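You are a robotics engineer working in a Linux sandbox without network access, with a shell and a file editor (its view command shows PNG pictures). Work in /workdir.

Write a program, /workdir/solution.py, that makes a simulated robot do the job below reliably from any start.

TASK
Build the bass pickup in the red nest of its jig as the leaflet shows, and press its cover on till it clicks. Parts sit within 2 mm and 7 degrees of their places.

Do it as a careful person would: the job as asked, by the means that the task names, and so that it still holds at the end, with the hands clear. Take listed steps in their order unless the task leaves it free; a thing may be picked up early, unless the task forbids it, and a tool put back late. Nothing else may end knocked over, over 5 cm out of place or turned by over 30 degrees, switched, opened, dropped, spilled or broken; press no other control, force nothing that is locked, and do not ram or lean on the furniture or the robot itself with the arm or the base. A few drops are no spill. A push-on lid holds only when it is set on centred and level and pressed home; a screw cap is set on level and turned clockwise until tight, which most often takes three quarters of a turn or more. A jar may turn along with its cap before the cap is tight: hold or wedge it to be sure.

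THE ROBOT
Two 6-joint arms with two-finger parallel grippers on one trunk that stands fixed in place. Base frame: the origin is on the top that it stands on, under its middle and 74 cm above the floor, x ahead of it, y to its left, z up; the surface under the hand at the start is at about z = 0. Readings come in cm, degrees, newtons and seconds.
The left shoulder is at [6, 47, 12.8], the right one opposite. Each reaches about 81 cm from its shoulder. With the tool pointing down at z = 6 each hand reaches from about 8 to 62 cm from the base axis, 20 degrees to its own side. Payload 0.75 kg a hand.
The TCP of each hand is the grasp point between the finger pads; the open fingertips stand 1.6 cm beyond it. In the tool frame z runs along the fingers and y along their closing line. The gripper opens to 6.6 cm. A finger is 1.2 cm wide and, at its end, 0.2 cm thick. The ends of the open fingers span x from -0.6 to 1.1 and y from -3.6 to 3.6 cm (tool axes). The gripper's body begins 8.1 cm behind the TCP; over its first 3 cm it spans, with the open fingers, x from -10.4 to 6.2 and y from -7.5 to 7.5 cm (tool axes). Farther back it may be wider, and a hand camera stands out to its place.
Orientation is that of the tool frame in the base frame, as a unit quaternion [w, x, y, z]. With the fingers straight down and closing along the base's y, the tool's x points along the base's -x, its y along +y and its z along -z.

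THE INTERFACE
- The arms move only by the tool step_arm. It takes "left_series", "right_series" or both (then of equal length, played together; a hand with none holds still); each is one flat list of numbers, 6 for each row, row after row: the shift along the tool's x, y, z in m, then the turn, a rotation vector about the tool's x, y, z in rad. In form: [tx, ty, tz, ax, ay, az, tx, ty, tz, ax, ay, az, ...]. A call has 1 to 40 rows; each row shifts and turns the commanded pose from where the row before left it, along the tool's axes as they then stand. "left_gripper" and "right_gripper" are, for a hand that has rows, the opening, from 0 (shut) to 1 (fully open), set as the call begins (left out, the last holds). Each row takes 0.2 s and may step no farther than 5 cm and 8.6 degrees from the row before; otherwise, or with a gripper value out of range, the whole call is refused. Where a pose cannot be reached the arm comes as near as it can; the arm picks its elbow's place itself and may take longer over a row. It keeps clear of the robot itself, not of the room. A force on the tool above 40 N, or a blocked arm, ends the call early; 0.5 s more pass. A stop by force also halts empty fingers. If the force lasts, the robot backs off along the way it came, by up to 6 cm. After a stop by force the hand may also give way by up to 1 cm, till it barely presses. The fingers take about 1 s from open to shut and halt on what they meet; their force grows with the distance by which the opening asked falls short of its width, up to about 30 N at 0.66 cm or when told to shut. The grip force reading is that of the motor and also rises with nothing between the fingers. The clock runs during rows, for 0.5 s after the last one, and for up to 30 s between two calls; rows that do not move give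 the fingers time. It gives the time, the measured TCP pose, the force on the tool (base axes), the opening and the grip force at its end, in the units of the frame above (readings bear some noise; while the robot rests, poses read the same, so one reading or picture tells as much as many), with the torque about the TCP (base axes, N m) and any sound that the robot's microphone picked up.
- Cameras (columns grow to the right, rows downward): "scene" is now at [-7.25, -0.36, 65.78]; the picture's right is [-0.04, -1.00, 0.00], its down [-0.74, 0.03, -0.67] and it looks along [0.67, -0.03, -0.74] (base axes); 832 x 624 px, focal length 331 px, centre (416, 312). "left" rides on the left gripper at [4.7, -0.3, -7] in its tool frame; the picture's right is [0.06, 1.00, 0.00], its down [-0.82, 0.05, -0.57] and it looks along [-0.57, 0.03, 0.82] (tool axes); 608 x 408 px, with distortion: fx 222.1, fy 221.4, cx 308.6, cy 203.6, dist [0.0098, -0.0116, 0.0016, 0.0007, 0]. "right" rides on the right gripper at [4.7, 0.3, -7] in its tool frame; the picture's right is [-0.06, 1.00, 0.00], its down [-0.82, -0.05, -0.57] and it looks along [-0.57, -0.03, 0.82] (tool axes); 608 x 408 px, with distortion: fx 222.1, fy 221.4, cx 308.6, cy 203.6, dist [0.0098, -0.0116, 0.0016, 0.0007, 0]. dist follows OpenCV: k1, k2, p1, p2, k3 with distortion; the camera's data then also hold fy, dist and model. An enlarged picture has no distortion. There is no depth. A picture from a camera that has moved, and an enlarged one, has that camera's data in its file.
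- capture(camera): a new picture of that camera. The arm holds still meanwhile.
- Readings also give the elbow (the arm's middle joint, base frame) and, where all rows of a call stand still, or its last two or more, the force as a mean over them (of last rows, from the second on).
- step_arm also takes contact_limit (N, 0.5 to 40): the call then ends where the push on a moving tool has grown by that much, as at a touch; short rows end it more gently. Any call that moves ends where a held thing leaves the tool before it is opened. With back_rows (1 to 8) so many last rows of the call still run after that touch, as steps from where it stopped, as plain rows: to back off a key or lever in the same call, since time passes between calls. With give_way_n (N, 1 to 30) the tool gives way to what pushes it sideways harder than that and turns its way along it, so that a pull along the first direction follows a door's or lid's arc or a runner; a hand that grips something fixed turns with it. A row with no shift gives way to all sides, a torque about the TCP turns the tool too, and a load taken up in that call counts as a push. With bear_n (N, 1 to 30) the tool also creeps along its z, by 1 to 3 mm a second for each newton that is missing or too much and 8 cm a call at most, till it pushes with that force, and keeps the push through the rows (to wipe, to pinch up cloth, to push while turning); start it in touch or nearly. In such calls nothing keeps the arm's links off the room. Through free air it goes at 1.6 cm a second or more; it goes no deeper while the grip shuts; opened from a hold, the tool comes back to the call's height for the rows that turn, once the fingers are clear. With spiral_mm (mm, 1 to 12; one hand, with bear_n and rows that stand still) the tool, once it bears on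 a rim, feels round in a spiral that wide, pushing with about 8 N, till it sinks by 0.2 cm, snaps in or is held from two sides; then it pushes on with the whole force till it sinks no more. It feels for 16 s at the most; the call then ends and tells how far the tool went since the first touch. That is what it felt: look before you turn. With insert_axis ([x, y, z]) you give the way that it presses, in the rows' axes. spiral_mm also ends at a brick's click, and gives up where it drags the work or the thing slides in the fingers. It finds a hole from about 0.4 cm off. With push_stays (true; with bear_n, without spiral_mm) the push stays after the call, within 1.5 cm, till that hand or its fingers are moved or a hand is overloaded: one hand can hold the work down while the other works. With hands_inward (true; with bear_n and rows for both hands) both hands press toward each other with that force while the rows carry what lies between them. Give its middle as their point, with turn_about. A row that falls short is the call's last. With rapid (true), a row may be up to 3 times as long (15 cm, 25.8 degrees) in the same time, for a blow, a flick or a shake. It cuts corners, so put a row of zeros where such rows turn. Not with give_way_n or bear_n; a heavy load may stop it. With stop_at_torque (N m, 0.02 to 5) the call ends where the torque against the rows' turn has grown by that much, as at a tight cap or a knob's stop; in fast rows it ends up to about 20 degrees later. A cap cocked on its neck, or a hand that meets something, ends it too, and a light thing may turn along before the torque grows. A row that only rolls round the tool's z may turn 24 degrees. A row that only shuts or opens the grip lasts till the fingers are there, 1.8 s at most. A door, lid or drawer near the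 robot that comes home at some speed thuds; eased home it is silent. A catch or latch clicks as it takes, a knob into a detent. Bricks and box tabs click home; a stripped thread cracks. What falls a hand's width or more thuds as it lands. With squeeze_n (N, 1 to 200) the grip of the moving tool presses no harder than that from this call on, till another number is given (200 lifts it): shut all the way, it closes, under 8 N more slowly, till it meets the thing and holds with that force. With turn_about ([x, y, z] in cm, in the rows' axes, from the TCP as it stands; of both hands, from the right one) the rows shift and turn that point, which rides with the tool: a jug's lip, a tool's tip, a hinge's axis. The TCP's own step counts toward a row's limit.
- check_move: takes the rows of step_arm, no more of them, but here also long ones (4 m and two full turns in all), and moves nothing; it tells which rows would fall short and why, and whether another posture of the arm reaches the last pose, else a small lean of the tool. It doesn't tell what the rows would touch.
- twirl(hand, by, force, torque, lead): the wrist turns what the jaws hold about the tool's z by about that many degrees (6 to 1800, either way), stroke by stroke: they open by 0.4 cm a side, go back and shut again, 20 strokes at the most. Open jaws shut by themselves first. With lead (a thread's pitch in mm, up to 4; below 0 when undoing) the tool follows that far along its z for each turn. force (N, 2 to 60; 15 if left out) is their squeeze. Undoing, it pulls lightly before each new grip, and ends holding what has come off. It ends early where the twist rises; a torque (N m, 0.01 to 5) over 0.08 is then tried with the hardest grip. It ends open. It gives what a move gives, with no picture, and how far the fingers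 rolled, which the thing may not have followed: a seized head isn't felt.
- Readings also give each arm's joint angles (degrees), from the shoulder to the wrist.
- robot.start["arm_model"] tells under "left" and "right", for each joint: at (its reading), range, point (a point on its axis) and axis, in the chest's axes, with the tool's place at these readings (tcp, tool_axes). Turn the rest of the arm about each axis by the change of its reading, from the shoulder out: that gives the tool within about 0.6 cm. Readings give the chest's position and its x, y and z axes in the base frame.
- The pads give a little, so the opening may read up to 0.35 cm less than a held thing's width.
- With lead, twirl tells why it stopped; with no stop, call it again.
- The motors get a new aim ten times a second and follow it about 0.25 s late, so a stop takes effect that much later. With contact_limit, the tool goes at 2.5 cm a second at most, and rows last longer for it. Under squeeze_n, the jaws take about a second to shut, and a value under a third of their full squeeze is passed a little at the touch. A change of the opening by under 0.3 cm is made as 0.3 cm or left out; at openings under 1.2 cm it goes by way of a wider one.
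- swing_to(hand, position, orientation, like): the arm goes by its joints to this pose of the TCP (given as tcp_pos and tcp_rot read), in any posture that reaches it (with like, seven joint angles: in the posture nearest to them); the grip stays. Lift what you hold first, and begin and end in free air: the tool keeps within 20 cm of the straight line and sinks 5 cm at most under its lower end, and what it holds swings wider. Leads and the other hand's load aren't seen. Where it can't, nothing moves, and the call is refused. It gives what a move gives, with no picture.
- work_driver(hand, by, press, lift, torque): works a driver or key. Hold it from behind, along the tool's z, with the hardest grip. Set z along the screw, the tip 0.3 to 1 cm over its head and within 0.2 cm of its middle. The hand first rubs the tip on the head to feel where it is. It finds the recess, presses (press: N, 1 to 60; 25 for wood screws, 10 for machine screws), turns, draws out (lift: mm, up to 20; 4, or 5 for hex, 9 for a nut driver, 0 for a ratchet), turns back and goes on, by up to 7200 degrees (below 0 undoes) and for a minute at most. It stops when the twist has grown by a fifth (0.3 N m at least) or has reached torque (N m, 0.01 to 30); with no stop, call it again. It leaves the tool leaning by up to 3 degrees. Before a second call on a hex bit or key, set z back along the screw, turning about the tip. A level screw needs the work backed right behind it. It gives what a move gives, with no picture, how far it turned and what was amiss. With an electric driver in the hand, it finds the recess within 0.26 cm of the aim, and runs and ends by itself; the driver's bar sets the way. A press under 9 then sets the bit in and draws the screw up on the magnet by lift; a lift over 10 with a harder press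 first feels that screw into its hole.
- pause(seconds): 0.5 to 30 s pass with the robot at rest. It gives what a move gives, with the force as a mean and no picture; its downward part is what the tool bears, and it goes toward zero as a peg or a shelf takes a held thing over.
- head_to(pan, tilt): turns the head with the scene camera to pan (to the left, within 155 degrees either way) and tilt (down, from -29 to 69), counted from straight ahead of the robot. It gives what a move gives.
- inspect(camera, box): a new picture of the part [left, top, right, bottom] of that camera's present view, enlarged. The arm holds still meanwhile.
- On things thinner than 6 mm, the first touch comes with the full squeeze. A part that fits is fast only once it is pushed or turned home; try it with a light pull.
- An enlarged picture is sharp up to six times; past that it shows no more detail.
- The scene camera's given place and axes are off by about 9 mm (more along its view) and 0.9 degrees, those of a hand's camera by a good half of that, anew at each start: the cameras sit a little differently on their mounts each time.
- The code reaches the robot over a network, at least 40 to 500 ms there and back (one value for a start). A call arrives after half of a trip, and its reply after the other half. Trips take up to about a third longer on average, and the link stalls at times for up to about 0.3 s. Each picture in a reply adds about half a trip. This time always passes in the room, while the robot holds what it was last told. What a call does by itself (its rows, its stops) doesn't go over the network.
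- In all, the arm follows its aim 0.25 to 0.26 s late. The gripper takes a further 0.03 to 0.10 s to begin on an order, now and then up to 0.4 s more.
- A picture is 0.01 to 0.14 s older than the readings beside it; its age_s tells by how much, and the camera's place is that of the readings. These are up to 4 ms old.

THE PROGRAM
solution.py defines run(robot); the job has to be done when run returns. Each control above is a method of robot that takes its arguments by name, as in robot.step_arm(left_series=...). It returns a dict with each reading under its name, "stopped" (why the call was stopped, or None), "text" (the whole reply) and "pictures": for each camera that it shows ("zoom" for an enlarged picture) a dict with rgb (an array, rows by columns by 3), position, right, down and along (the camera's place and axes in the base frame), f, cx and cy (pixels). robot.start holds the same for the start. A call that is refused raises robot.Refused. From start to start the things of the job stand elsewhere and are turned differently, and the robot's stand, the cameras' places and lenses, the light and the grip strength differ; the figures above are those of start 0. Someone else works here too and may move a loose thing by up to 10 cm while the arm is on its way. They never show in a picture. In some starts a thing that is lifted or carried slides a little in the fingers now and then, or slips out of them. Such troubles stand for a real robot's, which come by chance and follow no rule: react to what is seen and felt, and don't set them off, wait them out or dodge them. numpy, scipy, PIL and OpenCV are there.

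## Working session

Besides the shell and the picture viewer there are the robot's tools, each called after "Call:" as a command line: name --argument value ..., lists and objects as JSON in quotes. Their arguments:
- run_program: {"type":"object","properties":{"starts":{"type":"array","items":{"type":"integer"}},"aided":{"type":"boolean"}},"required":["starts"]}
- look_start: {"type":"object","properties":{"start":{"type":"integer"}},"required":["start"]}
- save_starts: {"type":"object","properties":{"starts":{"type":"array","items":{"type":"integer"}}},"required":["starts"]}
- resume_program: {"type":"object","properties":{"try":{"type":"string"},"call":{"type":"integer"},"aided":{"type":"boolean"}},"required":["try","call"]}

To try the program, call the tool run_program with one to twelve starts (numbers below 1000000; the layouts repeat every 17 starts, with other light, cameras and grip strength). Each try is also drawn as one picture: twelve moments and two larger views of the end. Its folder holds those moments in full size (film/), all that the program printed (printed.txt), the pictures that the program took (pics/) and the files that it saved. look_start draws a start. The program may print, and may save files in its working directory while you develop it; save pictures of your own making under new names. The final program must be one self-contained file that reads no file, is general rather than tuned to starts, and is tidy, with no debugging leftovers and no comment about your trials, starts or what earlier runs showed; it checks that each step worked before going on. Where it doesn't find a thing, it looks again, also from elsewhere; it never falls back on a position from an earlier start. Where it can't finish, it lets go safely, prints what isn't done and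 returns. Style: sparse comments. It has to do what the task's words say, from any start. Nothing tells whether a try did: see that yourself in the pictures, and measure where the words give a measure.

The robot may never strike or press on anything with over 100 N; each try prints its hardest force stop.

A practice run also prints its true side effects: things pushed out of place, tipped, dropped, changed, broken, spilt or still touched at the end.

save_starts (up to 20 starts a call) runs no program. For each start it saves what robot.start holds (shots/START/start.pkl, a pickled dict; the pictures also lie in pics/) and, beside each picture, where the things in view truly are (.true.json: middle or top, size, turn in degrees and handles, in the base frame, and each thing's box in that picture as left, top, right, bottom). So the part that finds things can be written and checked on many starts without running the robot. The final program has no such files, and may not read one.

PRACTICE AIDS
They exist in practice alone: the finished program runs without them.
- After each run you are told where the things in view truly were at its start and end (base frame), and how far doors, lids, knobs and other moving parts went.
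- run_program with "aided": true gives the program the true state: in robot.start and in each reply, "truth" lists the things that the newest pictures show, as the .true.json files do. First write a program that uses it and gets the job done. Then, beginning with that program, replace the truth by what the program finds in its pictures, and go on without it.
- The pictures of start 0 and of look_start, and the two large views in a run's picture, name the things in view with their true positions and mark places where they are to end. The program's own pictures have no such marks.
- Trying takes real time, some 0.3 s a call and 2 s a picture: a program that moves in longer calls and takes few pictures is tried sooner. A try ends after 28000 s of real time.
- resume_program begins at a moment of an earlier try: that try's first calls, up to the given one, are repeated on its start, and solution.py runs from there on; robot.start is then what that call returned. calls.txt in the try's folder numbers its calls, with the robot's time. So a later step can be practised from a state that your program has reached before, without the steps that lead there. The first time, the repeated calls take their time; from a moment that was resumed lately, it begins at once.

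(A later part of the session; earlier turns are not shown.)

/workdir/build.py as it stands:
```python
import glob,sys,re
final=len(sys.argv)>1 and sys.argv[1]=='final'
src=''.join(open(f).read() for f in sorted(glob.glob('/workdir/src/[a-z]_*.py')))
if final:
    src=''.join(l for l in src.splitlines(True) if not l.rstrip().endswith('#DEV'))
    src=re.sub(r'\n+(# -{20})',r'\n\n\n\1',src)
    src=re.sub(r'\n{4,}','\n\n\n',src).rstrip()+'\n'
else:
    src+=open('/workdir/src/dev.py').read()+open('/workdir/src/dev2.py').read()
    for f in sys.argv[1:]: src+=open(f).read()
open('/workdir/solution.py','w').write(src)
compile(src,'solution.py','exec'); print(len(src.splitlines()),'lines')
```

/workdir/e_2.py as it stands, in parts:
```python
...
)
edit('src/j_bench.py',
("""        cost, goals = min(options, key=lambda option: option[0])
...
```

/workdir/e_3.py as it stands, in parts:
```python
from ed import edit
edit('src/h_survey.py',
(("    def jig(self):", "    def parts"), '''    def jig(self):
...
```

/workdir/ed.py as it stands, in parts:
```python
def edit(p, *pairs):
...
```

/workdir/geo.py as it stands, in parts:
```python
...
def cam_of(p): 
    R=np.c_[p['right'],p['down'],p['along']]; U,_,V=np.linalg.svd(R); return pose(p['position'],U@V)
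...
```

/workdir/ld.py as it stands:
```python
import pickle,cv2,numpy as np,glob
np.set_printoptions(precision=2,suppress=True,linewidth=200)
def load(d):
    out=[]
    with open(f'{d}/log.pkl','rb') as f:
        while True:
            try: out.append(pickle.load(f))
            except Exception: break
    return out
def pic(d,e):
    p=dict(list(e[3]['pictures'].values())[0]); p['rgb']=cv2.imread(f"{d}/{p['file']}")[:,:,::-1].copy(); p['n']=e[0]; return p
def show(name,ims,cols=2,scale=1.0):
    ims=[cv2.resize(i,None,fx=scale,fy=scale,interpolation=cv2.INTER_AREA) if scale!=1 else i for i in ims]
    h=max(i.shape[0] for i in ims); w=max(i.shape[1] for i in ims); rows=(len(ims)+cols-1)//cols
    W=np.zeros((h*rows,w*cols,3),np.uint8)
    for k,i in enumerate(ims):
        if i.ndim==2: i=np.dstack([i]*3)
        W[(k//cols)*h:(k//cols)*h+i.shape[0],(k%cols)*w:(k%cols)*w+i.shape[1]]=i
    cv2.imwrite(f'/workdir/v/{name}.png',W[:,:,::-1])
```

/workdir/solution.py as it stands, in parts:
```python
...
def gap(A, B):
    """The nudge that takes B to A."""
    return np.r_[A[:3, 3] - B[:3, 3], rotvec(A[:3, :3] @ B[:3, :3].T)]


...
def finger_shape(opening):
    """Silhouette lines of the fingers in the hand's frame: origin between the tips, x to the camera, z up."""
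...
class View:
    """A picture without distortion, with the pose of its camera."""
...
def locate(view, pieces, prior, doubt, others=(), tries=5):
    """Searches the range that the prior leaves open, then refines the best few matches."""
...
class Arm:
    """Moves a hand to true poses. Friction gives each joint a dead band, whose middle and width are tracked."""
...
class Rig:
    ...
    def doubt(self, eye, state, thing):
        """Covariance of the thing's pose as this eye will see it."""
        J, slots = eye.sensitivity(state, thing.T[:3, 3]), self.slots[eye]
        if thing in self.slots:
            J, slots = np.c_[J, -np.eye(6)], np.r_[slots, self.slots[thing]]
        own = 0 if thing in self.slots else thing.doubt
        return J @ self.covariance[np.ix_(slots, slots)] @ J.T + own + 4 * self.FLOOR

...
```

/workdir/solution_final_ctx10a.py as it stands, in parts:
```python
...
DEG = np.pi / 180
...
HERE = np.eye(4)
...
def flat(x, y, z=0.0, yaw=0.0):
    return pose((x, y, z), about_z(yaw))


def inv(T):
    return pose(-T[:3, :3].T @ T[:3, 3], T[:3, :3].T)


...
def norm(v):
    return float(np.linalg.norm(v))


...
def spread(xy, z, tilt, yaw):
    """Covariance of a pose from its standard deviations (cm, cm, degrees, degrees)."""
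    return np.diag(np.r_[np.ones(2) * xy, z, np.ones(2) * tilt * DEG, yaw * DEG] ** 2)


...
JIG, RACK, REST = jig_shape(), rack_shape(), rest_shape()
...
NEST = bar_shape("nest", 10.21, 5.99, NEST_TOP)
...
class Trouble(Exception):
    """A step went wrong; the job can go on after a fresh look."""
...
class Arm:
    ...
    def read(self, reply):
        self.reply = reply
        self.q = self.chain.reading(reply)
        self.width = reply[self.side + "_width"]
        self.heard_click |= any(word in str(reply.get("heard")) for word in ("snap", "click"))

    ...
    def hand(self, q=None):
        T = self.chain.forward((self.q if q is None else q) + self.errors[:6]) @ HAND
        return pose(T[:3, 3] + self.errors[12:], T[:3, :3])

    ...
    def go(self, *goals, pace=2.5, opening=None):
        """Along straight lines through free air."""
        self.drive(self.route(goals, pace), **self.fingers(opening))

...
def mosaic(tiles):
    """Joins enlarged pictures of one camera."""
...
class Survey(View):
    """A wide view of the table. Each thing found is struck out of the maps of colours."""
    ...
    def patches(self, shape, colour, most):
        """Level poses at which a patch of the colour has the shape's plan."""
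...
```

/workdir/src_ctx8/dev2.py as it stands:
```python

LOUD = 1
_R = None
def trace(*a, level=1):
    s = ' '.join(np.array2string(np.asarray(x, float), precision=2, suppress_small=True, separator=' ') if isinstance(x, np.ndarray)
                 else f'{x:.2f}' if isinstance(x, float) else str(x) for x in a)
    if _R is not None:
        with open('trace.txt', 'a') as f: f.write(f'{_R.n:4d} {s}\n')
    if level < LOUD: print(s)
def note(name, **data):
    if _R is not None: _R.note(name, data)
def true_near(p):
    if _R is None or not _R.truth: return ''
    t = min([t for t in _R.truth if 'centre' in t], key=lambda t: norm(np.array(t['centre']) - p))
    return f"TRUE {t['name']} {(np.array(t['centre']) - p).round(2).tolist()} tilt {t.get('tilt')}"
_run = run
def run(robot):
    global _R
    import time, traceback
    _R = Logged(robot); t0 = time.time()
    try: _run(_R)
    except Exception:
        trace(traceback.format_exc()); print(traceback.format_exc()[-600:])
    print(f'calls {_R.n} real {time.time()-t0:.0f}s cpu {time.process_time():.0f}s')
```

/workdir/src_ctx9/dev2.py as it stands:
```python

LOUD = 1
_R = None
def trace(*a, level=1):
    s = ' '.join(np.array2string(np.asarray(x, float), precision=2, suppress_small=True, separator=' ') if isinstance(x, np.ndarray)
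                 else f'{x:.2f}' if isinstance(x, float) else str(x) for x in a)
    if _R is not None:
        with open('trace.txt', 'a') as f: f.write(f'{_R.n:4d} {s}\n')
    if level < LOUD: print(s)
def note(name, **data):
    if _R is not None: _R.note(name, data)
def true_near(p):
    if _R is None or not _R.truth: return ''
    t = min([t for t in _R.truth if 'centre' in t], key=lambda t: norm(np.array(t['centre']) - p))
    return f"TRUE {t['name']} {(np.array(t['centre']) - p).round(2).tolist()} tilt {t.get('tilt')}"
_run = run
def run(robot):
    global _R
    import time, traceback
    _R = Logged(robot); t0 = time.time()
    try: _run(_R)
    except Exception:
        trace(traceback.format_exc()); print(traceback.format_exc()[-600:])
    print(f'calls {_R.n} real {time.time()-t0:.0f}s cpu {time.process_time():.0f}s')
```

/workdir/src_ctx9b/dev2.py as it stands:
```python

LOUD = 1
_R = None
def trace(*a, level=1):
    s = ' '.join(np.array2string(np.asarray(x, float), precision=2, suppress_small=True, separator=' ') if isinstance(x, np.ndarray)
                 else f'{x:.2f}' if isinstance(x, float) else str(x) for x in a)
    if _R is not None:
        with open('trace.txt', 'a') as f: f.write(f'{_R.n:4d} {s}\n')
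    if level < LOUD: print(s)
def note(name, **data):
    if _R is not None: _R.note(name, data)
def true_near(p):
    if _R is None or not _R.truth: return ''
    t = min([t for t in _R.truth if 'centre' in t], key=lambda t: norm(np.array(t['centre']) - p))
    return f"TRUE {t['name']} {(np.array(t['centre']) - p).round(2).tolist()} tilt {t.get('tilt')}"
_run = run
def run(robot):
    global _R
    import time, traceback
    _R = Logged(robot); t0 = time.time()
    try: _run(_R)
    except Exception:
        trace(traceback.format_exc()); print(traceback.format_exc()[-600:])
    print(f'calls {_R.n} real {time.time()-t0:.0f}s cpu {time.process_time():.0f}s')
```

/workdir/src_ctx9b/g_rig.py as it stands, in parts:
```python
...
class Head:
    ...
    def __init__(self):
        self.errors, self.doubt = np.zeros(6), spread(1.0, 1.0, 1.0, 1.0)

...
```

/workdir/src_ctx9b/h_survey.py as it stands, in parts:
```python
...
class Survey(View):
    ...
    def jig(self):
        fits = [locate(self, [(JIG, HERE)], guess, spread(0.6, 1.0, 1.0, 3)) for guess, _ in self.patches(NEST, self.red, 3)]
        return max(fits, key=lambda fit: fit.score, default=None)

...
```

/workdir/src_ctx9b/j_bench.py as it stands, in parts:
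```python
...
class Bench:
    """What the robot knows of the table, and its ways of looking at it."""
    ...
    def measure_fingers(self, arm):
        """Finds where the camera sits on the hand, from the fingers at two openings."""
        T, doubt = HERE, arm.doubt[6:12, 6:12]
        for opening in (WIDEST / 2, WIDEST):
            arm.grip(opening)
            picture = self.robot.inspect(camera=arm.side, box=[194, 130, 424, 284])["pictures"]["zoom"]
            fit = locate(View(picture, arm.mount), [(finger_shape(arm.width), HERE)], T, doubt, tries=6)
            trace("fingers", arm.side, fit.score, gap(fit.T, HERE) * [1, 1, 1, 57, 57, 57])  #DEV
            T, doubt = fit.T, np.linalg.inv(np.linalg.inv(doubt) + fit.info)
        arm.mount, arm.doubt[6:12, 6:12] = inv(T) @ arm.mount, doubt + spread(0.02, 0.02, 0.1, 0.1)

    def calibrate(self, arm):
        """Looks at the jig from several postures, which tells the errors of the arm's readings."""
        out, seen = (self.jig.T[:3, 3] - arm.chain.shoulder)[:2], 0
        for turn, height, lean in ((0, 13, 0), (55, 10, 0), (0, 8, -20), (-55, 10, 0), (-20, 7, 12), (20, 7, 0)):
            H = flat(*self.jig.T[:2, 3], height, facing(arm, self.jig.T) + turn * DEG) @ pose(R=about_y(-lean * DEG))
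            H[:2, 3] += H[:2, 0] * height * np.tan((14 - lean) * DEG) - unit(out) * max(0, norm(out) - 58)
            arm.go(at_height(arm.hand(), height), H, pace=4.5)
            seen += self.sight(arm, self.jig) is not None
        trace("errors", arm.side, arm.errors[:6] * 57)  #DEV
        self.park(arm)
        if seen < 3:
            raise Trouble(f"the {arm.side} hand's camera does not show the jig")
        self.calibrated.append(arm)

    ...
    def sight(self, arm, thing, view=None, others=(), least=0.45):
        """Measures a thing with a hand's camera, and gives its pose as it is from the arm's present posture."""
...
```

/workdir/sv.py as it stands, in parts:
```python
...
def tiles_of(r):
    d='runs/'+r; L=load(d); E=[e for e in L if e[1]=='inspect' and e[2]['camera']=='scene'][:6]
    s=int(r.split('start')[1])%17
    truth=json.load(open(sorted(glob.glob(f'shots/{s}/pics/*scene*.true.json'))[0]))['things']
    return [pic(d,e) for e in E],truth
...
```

View /workdir/v/a.png

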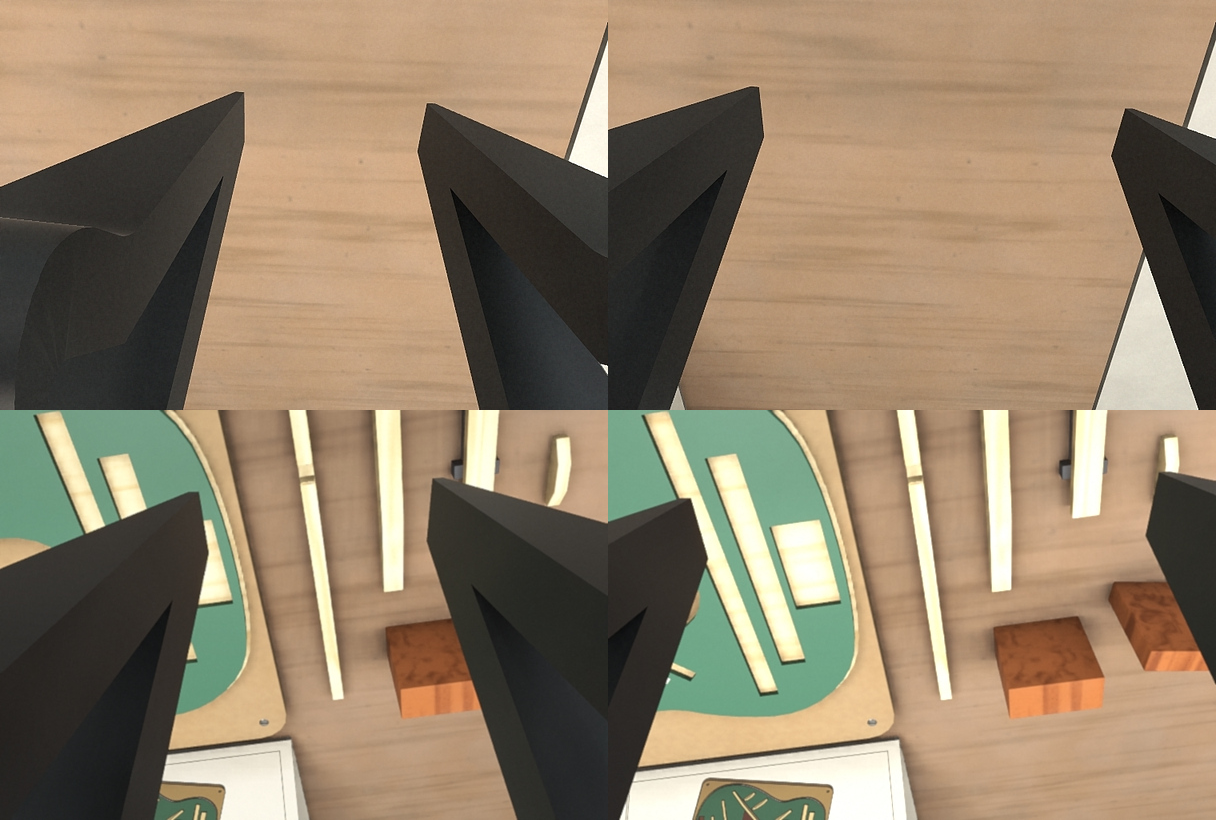

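```bash
cd /workdir; cat > fg.py <<'E'
import sys,glob
from ld import *
import importlib.util
spec=importlib.util.spec_from_file_location('S','solution.py'); S=importlib.util.module_from_spec(spec); spec.loader.exec_module(S)
from types import SimpleNamespace as NS
def setup(d):
    L=load(d); st=dict(L[0][3]); 
    st['pictures']={c:dict(p,rgb=cv2.imread(f"{d}/{p['file']}")[:,:,::-1]) for c,p in st['pictures'].items()}
    rob=NS(start=st)
    out={}
    for side in ('left','right'):
        arm=S.Arm(rob,side); shots=[]; w=None
        for e in L[1:60]:
            if e[1]=='step_arm': w=e[3].get(side+'_width',w)
            if e[1]=='inspect' and e[2]['camera']==side and e[2]['box']==[194,130,424,284]: shots.append((pic(d,e),w))
        out[side]=(arm,shots[:2])
    return out
if __name__=='__main__':
    d=sys.argv[1]
    for side,(arm,shots) in setup(d).items():
        for k in (1,1.5,2,3):
            for p,w in shots:
                fit=S.locate(S.View(p,arm.mount),[(S.finger_shape(w),S.HERE)],S.HERE,arm.doubt[6:12,6:12]*k*k,tries=12)
                print(side,k,w,round(fit.score,2),fit.count,round(fit.surprise,1),S.gap(fit.T,S.HERE)*[1,1,1,57,57,57])
E
python3 fg.py runs/030_start326; grep -h "fingers [lr]" runs/0[12-3]*/trace.txt | tr -d '[]' | awk '{print $5,$6,$7,$8,$9,$10}' | python3 -c "
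import sys,numpy as np
np.set_printoptions(precision=2,suppress=True)
A=np.array([[float(x) for x in l.split()] for l in sys.stdin if len(l.split())==6]); print(A.shape,A.mean(0),A.std(0),A.min(0),A.max(0))"
```

```text
left 1 3.29 0.72 125 9.3 [-0.22 -0.58  0.59  0.45  0.09 -1.54]
left 1 6.61 0.69 102 2.8 [-0.48 -0.62  0.16  0.2  -0.15 -0.55]
left 1.5 3.29 0.98 126 6.0 [-1.16 -0.64 -1.75  0.09  0.09 -0.23]
left 1.5 6.61 0.96 120 6.2 [-1.18 -0.64 -1.79  0.15  0.03 -0.17]
left 2 3.29 0.98 126 3.4 [-1.16 -0.64 -1.75  0.1   0.09 -0.24]
left 2 6.61 0.96 120 3.5 [-1.18 -0.64 -1.79  0.15  0.03 -0.17]
left 3 3.29 0.98 126 1.5 [-1.16 -0.64 -1.75  0.1   0.1  -0.24]
left 3 6.61 0.96 120 1.6 [-1.18 -0.64 -1.79  0.16  0.03 -0.17]
right 1 3.29 0.96 126 3.7 [ 0.56 -0.27  0.87  0.41 -0.14 -0.04]
right 1 6.61 0.95 97 4.7 [ 0.54 -0.27  0.83  0.53 -0.55 -0.27]
right 1.5 3.29 0.96 126 1.7 [ 0.56 -0.27  0.87  0.44 -0.14 -0.06]
right 1.5 6.61 0.95 97 2.2 [ 0.54 -0.27  0.83  0.56 -0.59 -0.28]
right 2 3.29 0.96 126 0.9 [ 0.56 -0.27  0.87  0.44 -0.15 -0.06]
right 2 6.61 0.95 97 1.3 [ 0.54 -0.27  0.83  0.57 -0.6  -0.29]
right 3 3.29 0.96 126 0.4 [ 0.56 -0.27  0.87  0.45 -0.15 -0.07]
right 3 6.61 0.95 97 0.6 [ 0.54 -0.27  0.83  0.58 -0.62 -0.3 ]
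(336, 6) [-0.03 -0.06 -0.06 -0.03 -0.21 -0.02] [0.48 0.31 0.53 0.33 0.31 0.42] [-1.23 -0.86 -1.26 -0.82 -0.96 -1.63] [1.01 0.71 1.05 0.84 0.43 0.92]
```

```bash
cd /workdir; python3 - <<'E'
import glob,re,numpy as np
np.set_printoptions(precision=2,suppress=True,linewidth=200)
rows=[];errs=[]
for f in sorted(glob.glob('runs/0[2-3]*/trace.txt')):
    L=open(f).read().split('\n'); cur=[]
    for l in L[:30]:
        if ' sight jig' in l:
            t=l.split(); cur.append((float(t[3]),float(t[5])))
        if ' errors ' in l:
            if len(cur)==6: rows.append((f,np.array(cur))); errs.append([float(x) for x in re.sub(r'[\[\]]',' ',l).split()[3:]])
            cur=[]
S=np.array([r[1] for r in rows]); print(S.shape)
print(np.percentile(S[:,:,0],[0,1,2,5,25,50],axis=0)); print(np.percentile(S[:,:,1],[50,90,95,99,100],axis=0))
E=np.array(errs); print(E.mean(0),E.std(0),np.abs(E).max(0))
for f,r in rows:
    if r[:,0].min()<0.7 or r[:,1].max()>12: print(f,r.T)
E
```

```text
(116, 6, 2)
[[0.67 0.26 0.48 0.22 0.81 0.46]
 [0.69 0.81 0.73 0.77 0.81 0.78]
 [0.71 0.82 0.74 0.77 0.82 0.78]
 [0.75 0.84 0.75 0.8  0.83 0.79]
 [0.79 0.87 0.81 0.86 0.89 0.84]
 [0.86 0.9  0.85 0.89 0.92 0.89]]
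[[ 2.23  2.41  1.6   1.86  0.89  0.49]
 [ 5.41  4.99  4.47  5.38  2.59  1.33]
 [ 6.27  6.98  5.45  8.41  4.1   1.99]
 [ 7.66 13.05  7.76 11.36 12.82 14.82]
 [ 7.96 22.94 30.46 12.03 32.24 16.63]]
[ 0.06 -0.   -0.05 -0.54  0.01  0.11] [0.94 0.44 0.31 3.1  1.32 2.63] [1.95 3.08 0.99 6.08 3.3  6.71]
runs/021_start15/trace.txt [[0.67 0.87 0.79 0.87 0.88 0.87]
 [3.33 1.6  5.25 4.02 4.06 0.5 ]]
runs/027_start222/trace.txt [[ 0.88  0.87  0.87  0.91  0.94  0.87]
 [ 2.19 22.94  1.34  1.54  0.35  0.78]]
runs/027_start227/trace.txt [[ 0.76  0.88  0.79  0.88  0.92  0.87]
 [ 1.96  2.02  1.67  2.79  1.46 16.63]]
runs/028_start304/trace.txt [[ 0.91  0.93  0.87  0.89  0.92  0.94]
 [ 4.14  6.76  8.03 12.03 13.85  7.94]]
runs/028_start306/trace.txt [[ 0.87  0.9   0.79  0.81  0.87  0.84]
 [ 2.9  13.05  4.07  1.77  4.22  0.11]]
runs/029_start305/trace.txt [[0.69 0.85 0.74 0.83 0.82 0.79]
 [3.8  1.63 1.77 4.49 1.47 0.21]]
runs/030_start326/trace.txt [[ 0.86  0.26  0.48  0.22  0.93  0.46]
 [ 7.44 13.04 30.46 11.02 32.24 16.03]]
```

```bash
cd /workdir; cat sv2.py; echo ------; cat sv3.py; echo -----; cat rp.py; cat st.py; cat vf.py
```

```text
from sv import *
import os,pickle
geo.trace=lambda *a,level=1:None
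geo.note=lambda *a,**k:None
geo.true_near=lambda p:''
class R:
    class Refused(Exception): pass
def truth_of(s):
    out=[]
    for k in [s%17]+[x for x in range(100,159) if x%17==s%17]:
        for t in json.load(open(sorted(glob.glob(f'shots/{k}/pics/*scene*.true.json'))[0]))['things']:
            if 'centre' in t and not any(norm(np.subtract(t['centre'],o['centre']))<0.6 for o in out): out.append(t)
    return out
def job_of(r):
    s=int(r.split('start')[1]); rb=R(); rb.start=pickle.load(open(f'shots/{s%17}/start.pkl','rb')); job=Job(rb); job.rig=Rig([job.head,*job.arms])
    T,_=tiles_of(r); job.given=cam_of(T[0]); job.survey=Survey(mosaic(T),job.given); job.find_jig(); job.find_parts(); job.truth=truth_of(s)
    return job
ALL=[r for r in sorted(os.listdir('runs')) if r[:3] in ('028','027','026','025','021','020','017','016') or r in ('018_start9',)]
if __name__=='__main__':
  for r in [r for r in ALL if any(a in r for a in sys.argv[1:])] or ALL:
    job=job_of(r); S=job.survey; bad=[]
    for t in job.loose():
        m=middle_of(t.shape,t.T); e=min([norm((x['centre']-m)[:2]) for x in job.truth if t.shape.name.split()[-1] in x['name']],default=99)
        if e>3.2: bad.append(f'{t.shape.name}{m.round(0)}')
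    paper=[t.shape.name for t in job.things if S.in_leaflet(middle_of(t.shape,t.T)[None]).any()]
    lf=[x['centre'] for x in job.truth if x['name']=='leaflet']
    print(r,'lost',[(s.name,job.missing(s)) for s in (RACK,REST,*job.lost()) if job.missing(s)],'BAD' if bad else '',*bad,'PAPER' if paper else '',*paper,'NOLEAF' if lf and not S.in_leaflet(np.array([[lf[0][0]-2,lf[0][1]+d,6] for d in (-13,0,13)])).all() else '',flush=True)
    im=S.rgb.copy(); m=S.enlarged(S.in_leaflet(S.ground(),0)); im[m]=im[m]*0.7; im[~S.open,0]//=2; im[S.marked,2]=255
    for s,U in job.placed(): draw(S,[(s,HERE)],U,im=im,r=14)
    cv2.imwrite(f'v/sv_{r}.png',cv2.resize(im[:,:,::-1],None,fx=.6,fy=.6,interpolation=cv2.INTER_AREA))
    if lf: print('      ',np.round([(b-a,np.degrees(s),o+s*(a+b)/2-lf[0][0],(a+b)/2-lf[0][1]) for a,b,s,o in S.leaflets],1).tolist())
------
from sv2 import *
ALL=[r for r in sorted(os.listdir('runs')) if r[:3] in ('029','028','027','026','025','021','020','017','016') and os.path.exists(f'runs/{r}/log.pkl')]
for r in ALL[int(sys.argv[1])::2]:
    log=[]; geo.trace=lambda *a,level=1: log.append(a) if a[0]=='found' and a[1] in('spacer','magnet') else None
    try: job=job_of(r)
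    except Exception as e: print(r,'ERR',repr(e)[:60]); continue
    bad=[]
    for t in job.loose():
        m=middle_of(t.shape,t.T); e=min([norm((x['centre']-m)[:2]) for x in job.truth if t.shape.name.split()[-1] in x['name']],default=99)
        if e>3.2: bad.append(f'{t.shape.name}{m.round(0)}')
    print(r,[(s.name,job.missing(s)) for s in (RACK,REST,*job.lost()) if job.missing(s)] or '',*bad,'|',*[x[3] for a in log for x in a[5:]],flush=True)
-----
# replay helpers
from geo import *
import geo
geo.trace=lambda *a,**k:None; geo.note=lambda *a,**k:None
SH={x.name:x for x in list(vars(geo).values()) if isinstance(x,Shape)}
def views(d,want=None):
    for e in load(d):
        if e[1]=='inspect': last=e
        if e[1]=='note' and e[2]=='look':
            if want is not None and e[0] not in want: cur=None; continue
            v=View(pic(d,last),e[3]['camera']); v.free=~v.blot([carry(e[3]['hand'],P) for P in finger_hulls(e[3]['width'])],4)
            v.n,v.hand,v.truth,v.fits,v.notes=e[0],e[3]['hand'],last[3].get('truth',[]),[],{}
            cur=v; yield v
        elif e[1]=='note' and e[2] in('fit','review') and cur is not None:
            if e[2]=='fit': cur.fits.append(e[3])
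            else: cur.notes=e[3]
def all_views(d,want=None): return list(views(d,want))
import sys,re,glob
for d in sys.argv[1:]:
  for f in sorted(glob.glob(f'runs/{d}*/trace.txt')):
    out=[]; txt=re.sub(r'\n +(?=[-\d.]+[ \]])(?!\d+ +[A-Za-z])',' ',open(f).read())
    for l in txt.splitlines():
        m=re.match(r' *(\d+) (MOVE|RELAY) (\w+).*? (left|right) .*G \[(.*?)\]',l)
        if m:
            g=[float(x) for x in m.group(5).split()]; out.append([('>' if m.group(2)=='RELAY' else '')+m.group(3)[:3]+m.group(4)[0].upper()+(f'{g[2]:+.0f}' if abs(g[2])>1 else ''),0,''])
        elif ' sunk ' in l and out: out[-1][1]+=1
        elif 'SLID' in l and out: out[-1][2]+='s'
        elif 'CHECK' in l and 'False' in l: out[-1][2]+=f'?{l.split()[0]}'
        elif ' pushed ' in l: out[-1][2]+='p'
        elif 'TROUBLE' in l and out: out[-1][2]+=f"![{l.split()[0]} {l.split('TROUBLE')[1].strip()[-28:]}]"
    print(f.split('/')[1],' '.join(a+(f'x{n}' if n>1 else '')+c for a,n,c in out))
import sys
from geo import *
SH={x.name:x for x in list(globals().values()) if isinstance(x,Shape)}
d=sys.argv[1]; want=[int(a) for a in sys.argv[2:] if a.isdigit()]; L=load(d); ims=[]; im=None
for e in L:
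    if e[1]=='inspect': last=e
    if e[1]=='note' and e[0] in want:
        if e[2]=='look':
            v=View(pic(d,last),e[3]['camera']); v.free=~v.blot([carry(e[3]['hand'],P) for P in finger_hulls(e[3]['width'])],4); im=cv2.resize(v.rgb,None,fx=1.3,fy=1.3,interpolation=cv2.INTER_CUBIC); ims.append(im); cv2.putText(im,str(e[0]),(5,20),0,.7,(255,255,0),2)
        if e[2]=='fit' and 'raw' not in sys.argv:
            v.camera=e[3]['camera']; draw(v,[(SH[e[3]['shape']],HERE)],e[3]['T'],[(SH[n],U) for n,U in e[3]['others']],1.3,im,(0,255,0) if e[3]['shape']!='jig' else (0,0,255))
show('a',ims,2)
```

```bash
cd /workdir; cat geo.py; cat sv.py | head -40; cat > hd.py <<'E'
from sv import *
import os,glob,json,pickle
geo.trace=lambda *a,level=1:None
geo.note=lambda *a,**k:None
ALL=[r for r in sorted(os.listdir('runs')) if r[:3] in ('030','029','028','027','026','025','021','020') and os.path.exists(f'runs/{r}/log.pkl')]
for r in ALL[int(sys.argv[1])::2]:
    try: T,_=tiles_of(r)
    except Exception as e: continue
    S=Survey(mosaic(T),cam_of(T[0])); out=[]
    g=S.patches(NEST,S.red,3)[0][0]
    for z in (1,2):
        f=locate(S,[(JIG,HERE)],g,spread(0.6*z,z,1,3)); out+=[f.score,f.surprise,f.T[2,3]]
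    print(r,np.array(out),flush=True)
E
python3 build.py >/dev/null; (python3 hd.py 0 > o1.txt 2>&1 &  python3 hd.py 1 > o2.txt 2>&1; wait); cat o1.txt o2.txt | tr -d '[]' | sort -k4 -n | awk 'NR<=8 || NR>55'; python3 build.py final
```

```text
import glob as _g
exec(''.join(open(f).read() for f in sorted(_g.glob('/workdir/src/[a-z]_*.py'))))
from ld import *
def cam_of(p): 
    R=np.c_[p['right'],p['down'],p['along']]; U,_,V=np.linalg.svd(R); return pose(p['position'],U@V)
def draw(view,pieces,T,others=(),up=1.0,im=None,col=(0,255,0),r=12):
    if im is None: im=cv2.resize(view.rgb,None,fx=up,fy=up,interpolation=cv2.INTER_CUBIC)
    P,_,_=in_sight(view,pieces,T,others)
    for u in (view.project(carry(T,P))+0.5)*up-0.5:
        cv2.circle(im,(int(round(u[0]*16)),int(round(u[1]*16))),r,col,-1,cv2.LINE_AA,4)
    return im
import geo,sys,time,json
from geo import *
RUNS=['004_start17','018_start1','004_start2','007_start4','018_start5','018_start8','018_start9','007_start10','004_start16']
def tiles_of(r):
    d='runs/'+r; L=load(d); E=[e for e in L if e[1]=='inspect' and e[2]['camera']=='scene'][:6]
    s=int(r.split('start')[1])%17
    truth=json.load(open(sorted(glob.glob(f'shots/{s}/pics/*scene*.true.json'))[0]))['things']
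    return [pic(d,e) for e in E],truth
if __name__=='__main__':
    if len(sys.argv)>1: geo.LOG=lambda *a:print('   ',*[np.round(x,2) if not isinstance(x,str) else x for x in a])
    for r in [RUNS[int(k)] for k in sys.argv[1:]] or RUNS:
        T,truth=tiles_of(r); t0=time.time(); S=Survey(mosaic(T),cam_of(T[0])); j=S.jig()
        S.camera=flat(*j.T[:2,3],0,yaw_of(j.T))@inv(j.T)@S.camera; J=flat(*j.T[:2,3],0,yaw_of(j.T))
        S.strike(JIG,J); S.strike_big(); placed=[(JIG,J)]; out=[]
        for shape,n in ((RACK,1),(BASE,1),(COVER,1),(COIL,2),(REST,1),(MAGNET,1),(SPACER,2)):
            for f in S.parts(shape,n,placed,0.5): placed.append((shape,f.T)); out.append((shape,f))
        t1=time.time()
        for f in S.poles(10,placed,0.5): placed.append((POLE,f.T)); out.append((POLE,f))
        o=[]
        for s,f in out:
            c=[t for t in truth if s.name.split()[-1] in t['name']]
            e=min([norm(middle_of(s,f.T)[:2]-t['centre'][:2]) for t in c],default=0)
            o.append(f"{s.name[:3]} {f.score:.2f}"+(f" T{np.degrees(lean_of(f.T)):.0f}" if lean_of(f.T)>.04 else '')+(f" z{f.T[2,3]:.1f}" if f.T[2,3]>.6 else '')+(f" BAD{middle_of(s,f.T).round(0)}" if e>3 else ''))
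        print(r,f'{t1-t0:.0f}+{time.time()-t1:.0f}s jig {j.score:.2f} n={len(out)}',' | '.join(o))
        im=S.rgb.copy(); im[S.paper]=im[S.paper]*0.7; im[S.marked,2]=255
        for s,U in placed: draw(S,[(s,HERE)],U,im=im,r=10)
        cv2.imwrite(f'v/sv_{r}.png',im[:,:,::-1])
026_start212  0.85 16.47 -2.61  0.85  4.41 -2.65
027_start212  0.85 16.47 -2.61  0.85  4.41 -2.65
020_start8  0.83 10.52 -1.99  0.83  2.96 -2.03
030_start321  0.9   9.46 -1.91  0.9   2.94 -1.94
027_start233  0.89  6.5  -1.61  0.89  2.02 -1.63
025_start121  0.87  5.53 -1.54  0.87  1.63 -1.55
030_start326  0.9   4.43 -1.4   0.9   1.26 -1.42
028_start312  0.91  4.34 -1.37  0.91  1.51 -1.39
030_start327 0.86 0.44 0.5  0.86 0.16 0.51
021_start15 0.88 1.87 0.68 0.88 0.95 0.69
030_start320 0.9  2.92 0.91 0.9  1.42 0.92
027_start227 0.89 2.95 0.99 0.89 1.29 1.01
020_start1 0.86 4.37 1.01 0.86 2.58 1.02
020_start5 0.9  3.43 1.03 0.9  1.6  1.05
021_start13 0.89 3.46 1.05 0.89 1.29 1.06
026_start13 0.89 3.47 1.07 0.89 1.21 1.09
027_start222 0.86 4.53 1.3  0.86 1.16 1.32
021_start26 0.89 4.23 1.33 0.89 1.13 1.34
025_start100 0.86 4.12 1.36 0.86 1.53 1.38
021_start14 0.87 8.59 1.77 0.87 3.21 1.79
027_start224  0.9  11.38  1.98  0.9   3.18  2.01
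2222 lines
```

```bash
cd /workdir; cat ed.py; python3 - <<'E'
from ed import edit
edit('src/j_bench.py',
('''            fit = locate(View(picture, arm.mount), [(finger_shape(arm.width), HERE)], T, doubt, tries=6)
''','''            view, fingers = View(picture, arm.mount), [(finger_shape(arm.width), HERE)]
            fit = max((locate(view, fingers, T, wider * doubt, tries=10) for wider in (1, 4, 9)), key=lambda fit: round(fit.score, 1))
'''),
('''            T, doubt = fit.T, np.linalg.inv(np.linalg.inv(doubt) + fit.info)
''','''            if fit.score < 0.7:
                arm.go(arm.hand() @ flat(0, 0, 0, 20 * DEG))
                raise Trouble(f"the {arm.side} hand's camera does not show the fingers")
            T, doubt = fit.T, np.linalg.inv(np.linalg.inv(doubt) + fit.info)
'''),
('seen += self.sight(arm, self.jig) is not None','seen += self.sight(arm, self.jig, least=0.6) is not None'))
edit('src/h_survey.py',('guess, spread(0.6, 1.0, 1.0, 3)) for guess','guess, spread(1.2, 2.0, 1.0, 3)) for guess'))
edit('src/g_rig.py',('np.zeros(6), spread(1.0, 1.0, 1.0, 1.0)','np.zeros(6), spread(1.2, 1.2, 1.0, 1.0)'))
E
python3 build.py; cat > fg2.py <<'E'
from fg import *
import os,time
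for d in sorted(glob.glob('runs/0[23]*'))[int(sys.argv[1])::2][::-1][:22]:
    if not os.path.exists(d+'/log.pkl'): continue
    o=[]
    for side,(arm,shots) in setup(d).items():
        if len(shots)<2: continue
        it=iter(shots); t0=time.time()
        def grip(w): arm.p,arm.width=next(it)
        arm.grip=grip; arm.robot.inspect=lambda **k:{'pictures':{'zoom':arm.p}}
        S.trace=lambda *a,**k:o.append(f'{a[2]:.2f}')
        m=arm.mount; S.Bench.measure_fingers(NS(robot=arm.robot),arm); o.append(str(S.gap(m@S.inv(arm.mount),S.HERE)*[1,1,1,57,57,57]))
    print(d,*o,f'{time.time()-t0:.1f}',flush=True)
E
(python3 fg2.py 0 > o1.txt 2>&1 &  python3 fg2.py 1 > o2.txt 2>&1; wait); cat o1.txt o2.txt | sort | tail -14;  cat o1.txt o2.txt | wc -l; grep -c Trace o1.txt o2.txt; python3 build.py final
```

```text
def edit(p, *pairs):
    s=open(p).read()
    for a,b in pairs:
        if isinstance(a,tuple):
            i=s.index(a[0]); j=s.index(a[1],i) if a[1] else len(s); s=s[:i]+b+s[j:]
        else:
            assert s.count(a)==1,(p,a,s.count(a))
            s=s.replace(a,b)
    open(p,'w').write(s)
2297 lines
runs/029_start305 0.98 0.95 [-0.42  0.11 -1.11 -0.76 -0.32 -0.43] 0.95 0.89 [ 0.78 -0.02  1.04 -0.27  0.41  0.64] 0.3
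runs/029_start307 0.97 0.96 [ 0.26 -0.01  0.71  0.13 -0.11 -0.12] 0.97 0.89 [ 0.65  0.36  0.39  0.04 -0.56 -0.07] 0.3
runs/029_start308 0.97 0.95 [-0.68  0.38 -1.17  0.34 -0.52 -0.05] 0.97 0.90 [ 0.36  0.    0.34 -0.39 -0.17  0.03] 0.3
runs/029_start309 0.97 0.95 [ 0.24  0.56 -0.43  0.18 -0.62 -0.31] 0.95 0.90 [ 0.18 -0.01 -0.48 -0.32 -0.18 -0.19] 0.3
runs/029_start310 0.97 0.95 [ 0.11  0.45 -0.04  0.48 -0.64 -0.38] 0.97 0.95 [-0.21  0.25  0.66  0.42  0.32 -0.38] 0.3
runs/029_start311 0.98 0.96 [-0.26  0.03 -0.87 -0.07 -0.33 -0.43] 0.96 0.95 [-0.29 -0.27 -0.3  -0.19 -0.09  0.09] 0.3
runs/030_start320 0.98 0.95 [-0.07  0.14 -0.5  -0.3  -0.11 -0.2 ] 0.94 0.95 [-0.87 -0.5   0.17 -0.54 -0.23  0.21] 0.3
runs/030_start321 0.98 0.95 [ 0.71  0.56 -0.05  0.34 -0.96  0.15] 0.96 0.91 [-0.2  -0.31 -0.24 -0.44 -0.09  0.03] 0.3
runs/030_start322 0.97 0.95 [ 0.02  0.27 -0.1   0.55 -0.56 -0.26] 0.95 0.89 [ 0.44  0.19 -0.09 -0.07 -0.22  0.36] 0.3
runs/030_start323 0.98 0.95 [ 0.36 -0.36 -0.11  0.35 -0.18 -0.61] 0.97 0.96 [-0.39 -0.24 -0.49 -0.05 -0.86  0.12] 0.3
runs/030_start324 0.97 0.95 [-0.65 -0.06 -0.53  0.36 -0.15 -0.48] 0.97 0.96 [-0.22  0.07  0.09 -0.01  0.25 -0.54] 0.3
runs/030_start325 0.97 0.95 [ 0.55  0.11  0.5  -0.35 -0.38 -0.19] 0.95 0.95 [-0.54  0.08 -0.21  0.22  0.04  0.24] 0.3
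runs/030_start326 0.98 0.96 [-1.18 -0.64 -1.79  0.01  0.05 -0.09] 0.96 0.89 [ 0.54 -0.27  0.83  0.77 -0.17 -0.37] 0.3
runs/030_start327 0.96 0.95 [-0.04 -0.14 -0.39  0.02 -0.18  0.22] 0.96 0.88 [ 0.41 -0.07  0.73  0.37 -0.58 -0.27] 0.3
44
o1.txt:0
o2.txt:0
2226 lines
```

```bash
cd /workdir; python3 st.py 030; grep -n "SUSPECT\|TROUBLE\|RELAY\|MOVE" runs/030_start323/trace.txt | cut -c1-170 | sed -n 1,50p
```

```text
030_start320 basR-8x3 magLx2 spaR![149 TICE DROP spacer [ -2. -10.]]?153?153 spaR >polR![217  get the spacer to its place] >spaL-12![277 e spacer is not where it was]![285  get the spacer to its place]![376 no spacer is to be seen]![384  get the spacer to its place]![391  get the spacer to its place] >spaR+43![432 t get down beside the spacer] >spaR+43![460 t get down beside the spacer]
030_start321 >polL basL![83 CE DROP base plate [-3.  1.]]?87 basL![97 se plate is not where it was] basL![122 pose is now the measured one]?127 basL magR-8![194 t get down beside the magnet] magR-8![218 t get down beside the magnet] magR+8![245 t get down beside the magnet] magR+8![269 t get down beside the magnet] magR-16 spaR-8![317 ACTICE DROP spacer [-1. -2.]]?321?321 spaR-8![352  get the spacer to its place]![422  get the spacer to its place] >spaR-27![479 e spacer is not where it was] >spaL-27![533 e spacer is not where it was] spaL![592 e spacer is not where it was]![675 no spacer is to be seen]![688  get the spacer to its place] spaL-8![746 e spacer is not where it was]
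030_start322 >polL basL![70 se plate is not where it was] basL![92 CE DROP base plate [-5.  2.]]?96 basLx2 magL![163 ACTICE DROP magnet [-1.  2.]]?167 >magR magR-35x3![222  slid too far in the fingers]?235 magL magLx4![302  slid too far in the fingers]?314 magL magLx2![362  slid too far in the fingers]?375 magL magLx2![418  slid too far in the fingers] spaL![452 ACTICE DROP spacer [-1.  8.]]?456?456 spaR-35![490  get the spacer to its place]![507  get the spacer to its place]![539  get the spacer to its place]![646 no spacer is to be seen] >spaL+35![665  get the spacer to its place]![692  get the spacer to its place]![731  get the spacer to its place]![768  get the spacer to its place]
030_start323 basL magL-8 spaL![119 PRACTICE DROP spacer [5. 4.]]?123?123 spaL-6x2 spaL-35![190 t get down beside the spacer] spaL-35 coiL coiL![271 PRACTICE DROP coil [-1.  1.]]?275 >coiL >coiL >coiL![320 e coil is not in the fingers] coiL-8![354 not get down beside the coil] coiL-8![379 not get down beside the coil] coiL![406 not get down beside the coil] coiL-16 polL polL polL![516 CE DROP pole piece [-4.  1.]]?520?520?520?520?520?520 polL-8x2 polL-25 polR-25 polR-35 polR+35 >polL-45 polL covR-35![751 RACTICE DROP cover [ 3. -4.]]?755 covL-8spp
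030_start324 basL+8 magL-8 spaR![117 ACTICE DROP spacer [-2. -0.]]?121?121 spaR >spaR-35![163 pose is now the measured one] >spaR-35![187 pose is now the measured one] >spaR-35![216 pose is now the measured one] >spaR-35 spaR coiL-8![298 PRACTICE DROP coil [1. 5.]]?302?302 coiR-25![317 the coil is not where it was] coiR+25![327 the coil is not where it was] >coiL >coiL coiR >coiL![410 the coil is not where it was] >coiR >coiR![470 e coil is not in the fingers] >coiR![521 e coil is not in the fingers] >coiR![594 e coil is not in the fingers] >coiR >coiR![644 e coil is not in the fingers] >coiR >coiR >coiR![705 e coil is not in the fingers]
030_start325 >polL basL![84 CE DROP base plate [-1.  1.]]?88 basL magL spaL >spaR spaL coiL![253 PRACTICE DROP coil [1. 7.]]?257?257 >coiL >coiL![293 not get down beside the coil] >coiL![303 the coil is not where it was] >coiL >coiL >coiL![371 not get down beside the coil] >coiL![395 pose is now the measured one] >coiL >coiL >coiL![419 pose is now the measured one]
030_start326 basL![48 se plate is not where it was] basL![58 se plate is not where it was]![130 no base plate is to be seen] basL![140 se plate is not where it was] basL-8![150 se plate is not where it was]![222 no base plate is to be seen] basL+8![232 se plate is not where it was] basL-8![242 se plate is not where it was]
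030_start327 >polL basL![81 CE DROP base plate [-2.  1.]]?85 basLx2 magLx2 spaL![177 ACTICE DROP spacer [-2.  1.]]?181?181 spaL >spaR![215 e spacer is not where it was] spaR-35 coiL coiLx2 polL![320 CE DROP pole piece [ 1. -3.]]?324?324?324?324?324?324?324?324 polL![334 le piece is not where it was] polL![344 le piece is not where it was] polLx10![457 he pole piece does not go in]?471?471?471?471?471?471?471?471 polLx10![586 he pole piece does not go in]?596?596?596?596?596?596?596?596 polL polL-16 polL-16 >polR polL polR-25 polR-35 >polL-45 polL >polL![855 le piece is not where it was] >polR >polR+55 polL covL![941 RACTICE DROP cover [-6. -3.]]?945 covLppp
27:  46 MOVE base plate left 0.02 [19.8  5.1 -0. ] [33.6 12.7] G [0.  0.3 0.  0. ] 5.80
55:  76 MOVE magnet left 0.81 [34.7 -4.3  0. ] [33.7 12.7] G [ 0.   0.5 -8.   0. ] 2.19
84: 107 MOVE spacer left 0.32 [45.4 18.2 -0. ] [31.7 12.7] G [1.  0.4 0.  0. ] 1.50
98: 119 TROUBLE PRACTICE DROP spacer [5. 4.]
113: 131 MOVE spacer left 2.78 [39.  15.3 -0. ] [31.7 12.7] G [-0.   0.5 -6.2 89.4] 6.60
152: 168 MOVE spacer left 3.42 [ 15.9 -20.5  -0. ] [35.7 12.6] G [  0.1   0.7 -34.8   0. ] 1.50
165: 190 TROUBLE the fingers do not get down beside the spacer
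172: 198 MOVE spacer left 3.57 [ 15.9 -20.5  -0. ] [35.7 12.6] G [ -0.9   0.7 -34.8   0. ] 1.50
206: 233 MOVE coil left 0.04 [18.1 22.1 -0. ] [34.9 12.7] G [0.  0.5 0.  0. ] 3.30
236: 259 MOVE coil left 1.42 [34.4 35.  -0. ] [32.5 12.7] G [0.  0.9 0.  0. ] 3.30
248: 271 TROUBLE PRACTICE DROP coil [-1.  1.]
262: 288 SUSPECT coil [24.22 23.34  1.16] 1.73 0.71 TRUE pole piece [-5.01, -8.92, 0.03] tilt 0
271: 290 SUSPECT coil [24.32 25.28  1.37] 1.73 0.73 TRUE pole piece [10.79, 0.34, -0.17] tilt 0
280: 292 SUSPECT coil [24.22 21.03  0.24] 0.16 0.69 TRUE pole piece [-4.43, -6.54, 0.27] tilt 0
291: 299 SUSPECT coil [37.64 21.3   1.16] 1.42 0.73 TRUE pole piece [-1.96, 3.71, -0.15] tilt 0
300: 301 SUSPECT coil [35.6  22.57  1.21] 1.72 0.71 TRUE pole piece [0.11, 3.62, -0.02] tilt 0
311: 305 RELAY coil left 4.10 [34.7 21.5  1.1] [43.3 29.7] G [ 0.   0.6 -0.  -0. ] 2.20
320: 307 RELAY coil left 3.77 [34.6 21.4  1.2] [43.3 29.7] G [ 0.   0.6 -0.  -0. ] 2.20
329: 309 RELAY coil left 3.58 [34.5 21.4  1.4] [43.3 29.7] G [ 0.   0.6 -0.  -0. ] 2.20
347: 320 TROUBLE the coil is not in the fingers
356: 333 SUSPECT coil [32.35 14.    2.55] 0.05 0.92 TRUE wound coil [0.18, 0.29, -0.05] tilt 0
362: 337 MOVE coil left 7.44 [32.3 14.   2.5] [32.5 12.7] G [-2.8  0.9 -8.   0. ] 2.65
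373: 354 TROUBLE the fingers do not get down beside the coil
379: 362 MOVE coil left 7.25 [32.3 14.   2.6] [32.5 12.7] G [-2.   0.9 -8.   0. ] 2.65
390: 379 TROUBLE the fingers do not get down beside the coil
396: 387 MOVE coil left 7.77 [32.3 14.   2.6] [32.5 12.7] G [2.8 0.9 0.  0. ] 2.65
407: 406 TROUBLE the fingers do not get down beside the coil
413: 414 MOVE coil left 8.10 [32.3 14.   2.6] [32.5 12.7] G [ -2.    1.  -15.9   0. ] 2.65
443: 449 MOVE pole piece left 1.23 [44.4 12.1  0. ] [34.9  9.7] G [0.  1.2 0.  0. ] 1.95
477: 473 MOVE pole piece left 1.22 [35.5 25.3  0. ] [35.  11.6] G [0.  1.2 0.  0. ] 1.95
510: 502 MOVE pole piece left 1.32 [19.5 14.2 -0. ] [35.  13.5] G [0.  1.2 0.  0. ] 1.95
525: 516 TROUBLE PRACTICE DROP pole piece [-4.  1.]
550: 528 MOVE pole piece left 1.76 [46.8  4.7  0. ] [35.  13.5] G [ 0.   1.2 -8.   0. ] 1.95
593: 565 MOVE pole piece left 2.77 [ 38.1 -10.8  -0. ] [35.  15.4] G [  0.1   1.4 -24.9   0. ] 1.95
629: 595 MOVE pole piece right 2.39 [ 20.4 -21.6  -0. ] [32.6  9.8] G [  0.1   1.4 -24.9   0. ] 1.95
663: 625 MOVE pole piece right 2.79 [ 28.9 -16.1  -0. ] [32.7 11.7] G [  0.1   1.7 -34.8   0. ] 1.95
694: 656 MOVE pole piece right 4.46 [62. -5.  0.] [32.7 13.6] G [-0.1  1.4 34.8  0. ] 1.95
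729: 683 RELAY pole piece left 2.95 [28.7 13.8  0.5] [34.5 30. ] G [ -0.1   1.5 -44.8   0. ] 1.95
756: 708 MOVE pole piece left 1.22 [34.6 29.9  0. ] [32.7 15.5] G [0.  1.2 0.  0. ] 1.95
791: 734 MOVE cover right 3.26 [45.3 -5.2  0. ] [33.9 12.7] G [  0.1   1.3 -34.8   0. ] 6.30
804: 751 TROUBLE PRACTICE DROP cover [ 3. -4.]
816: 768 SUSPECT cover [27.35 17.47  4.02] 0.14 1.12 TRUE pole piece [5.2, -1.73, -2.15] tilt 0
824: 770 SUSPECT cover [36.04  7.77  2.47] 0.47 0.96 TRUE pickup cover [0.17, 0.27, -0.09] tilt 27
830: 775 MOVE cover left 2.29 [36.1  7.8  2.4] [33.9 12.7] G [ 0.   1.1 -8.   0. ] 6.30
```

```bash
cd /workdir; cat > se.py <<'E'
import sys
from ld import *
d=sys.argv[1]; L=[e for e in load(d) if e[1]!='note']; seen={}
for e in L:
    for t in e[3].get('truth') or []:
        if 'centre' in t and any(w in t['name'] for w in sys.argv[2:]):
            c=np.array(t['centre']); k=t['name']; old=seen.setdefault(k,[])
            if not any(np.linalg.norm(c-o)<0.4 for o in old): old.append(c); print(e[0],k,c,t.get('size'),t.get('tilt'))
E
python3 se.py runs/030_start323 "end block"; python3 se.py runs/030_start322 "top bar"; cat runs/030_start323/printed.txt | tail -5
```

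```text
0 end block [ 41.9 -26.    3.3] [1.5, 5.6, 6.6] 0
657 end block [ 45.9 -26.7   0.8] [1.5, 5.6, 6.6] 90
TROUBLE the fingers do not get down beside the coil
TROUBLE PRACTICE DROP pole piece [-4.  1.]
TROUBLE PRACTICE DROP cover [ 3. -4.]
The pickup is built, and its cover has clicked home.
calls 842 real 1780s cpu 193s
```

```bash
cd /workdir; python3 - <<'E'
from ld import *
d='runs/030_start323'; L=[e for e in load(d) if e[1]!='note']
for e in L:
    if 520<e[0]<660:
        ts=[t for t in e[3].get('truth') or [] if 'end block' in t['name']] if e[1] in('inspect',) else []
        if ts: print(e[0],e[2].get('camera'),[t['centre'] for t in ts])
        if e[1]=='step_arm' and 'right_series' in e[2]: print('   ',e[0],e[3]['right_tcp_pos'],e[3]['right_tcp_rot'],e[3].get('heard'), len(e[2]['right_series'])//6) if len(e[2]['right_series'])>60 or e[3].get('heard') else None
E
sed -n '595,600p;629,632p;663,666p;694,697p' runs/030_start323/trace.txt
```

```text
567 left [[41.9, -26.0, 3.3]]
569 left [[41.9, -26.0, 3.3]]
    596 [21.44, -21.23, 7.45] [-0.231, 0.204, 0.948, 0.076] None 17
    605 [28.34, -0.99, 11.05] [-0.151, 0.932, -0.326, -0.038] None 40
    606 [31.91, 9.05, 7.72] [-0.109, 0.906, 0.366, 0.181] None 22
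    622 [28.01, 12.35, 8.52] [0.036, -0.094, 0.983, 0.151] None 40
    625 [30.5, -16.28, 7.57] [-0.288, 0.38, 0.866, 0.152] None 18
    642 [33.11, 10.58, 8.16] [-0.246, 0.681, 0.654, 0.219] None 24
    654 [27.76, 12.47, 7.75] [0.014, 0.002, 0.989, 0.148] None 21
    656 [61.89, -5.64, 7.71] [0.279, -0.35, 0.882, 0.149] None 40
657 right [[45.9, -26.7, 0.8]]
659 right [[45.9, -26.7, 0.8]]
 568  sight pole piece 0.87 118 1.06 [-0.07 -0.01  0.35 -0.33  0.51  0.01]
 568  sight pole piece 0.87 117 0.04 [-0.08 -0.04  0.53 -0.42  0.55  0.01]
 570  sight pole piece 0.85 120 4.10 [ 0.08 -0.04  0.5  -0.7   0.58  0.  ]
 571   trim 1 [ 0.47  0.01  0.7  -0.4   0.5  -0.36]
 572   sink 0.70 0.68 [0.32 0.  ]
 573   sink 0.70 0.02 [-0.15 -1.94]
 595 MOVE pole piece right 2.39 [ 20.4 -21.6  -0. ] [32.6  9.8] G [  0.1   1.4 -24.9   0. ] 1.95
 596  travel 0.63 3 22.11
 598  sight pole piece 0.93 123 7.21 [ 2.38 -0.37  0.71 -0.6  -1.16 -0.1 ]
 598  sight pole piece 0.95 113 0.48 [ 2.53 -0.38  0.96 -0.64 -1.65 -0.01]
 625 MOVE pole piece right 2.79 [ 28.9 -16.1  -0. ] [32.7 11.7] G [  0.1   1.7 -34.8   0. ] 1.95
 625  travel 0.63 3 6.30
 627  sight pole piece 0.76 129 1.43 [-0.44  0.23  0.72  0.42  0.17 -0.01]
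 627  sight pole piece 0.77 129 0.09 [-0.43  0.23  1.17  0.5   0.22 -0.  ]
 656 MOVE pole piece right 4.46 [62. -5.  0.] [32.7 13.6] G [-0.1  1.4 34.8  0. ] 1.95
 656  travel 1.13 5 6.30
 658  sight pole piece 0.75 186 7.38 [-0.92 -1.49 -1.14 -0.66  0.15  0.05]
 658  sight pole piece 0.76 186 0.23 [-0.89 -1.47 -1.22 -0.77  0.22  0.15]
```

View /workdir/runs/030_start323/p0000_scene.jpg

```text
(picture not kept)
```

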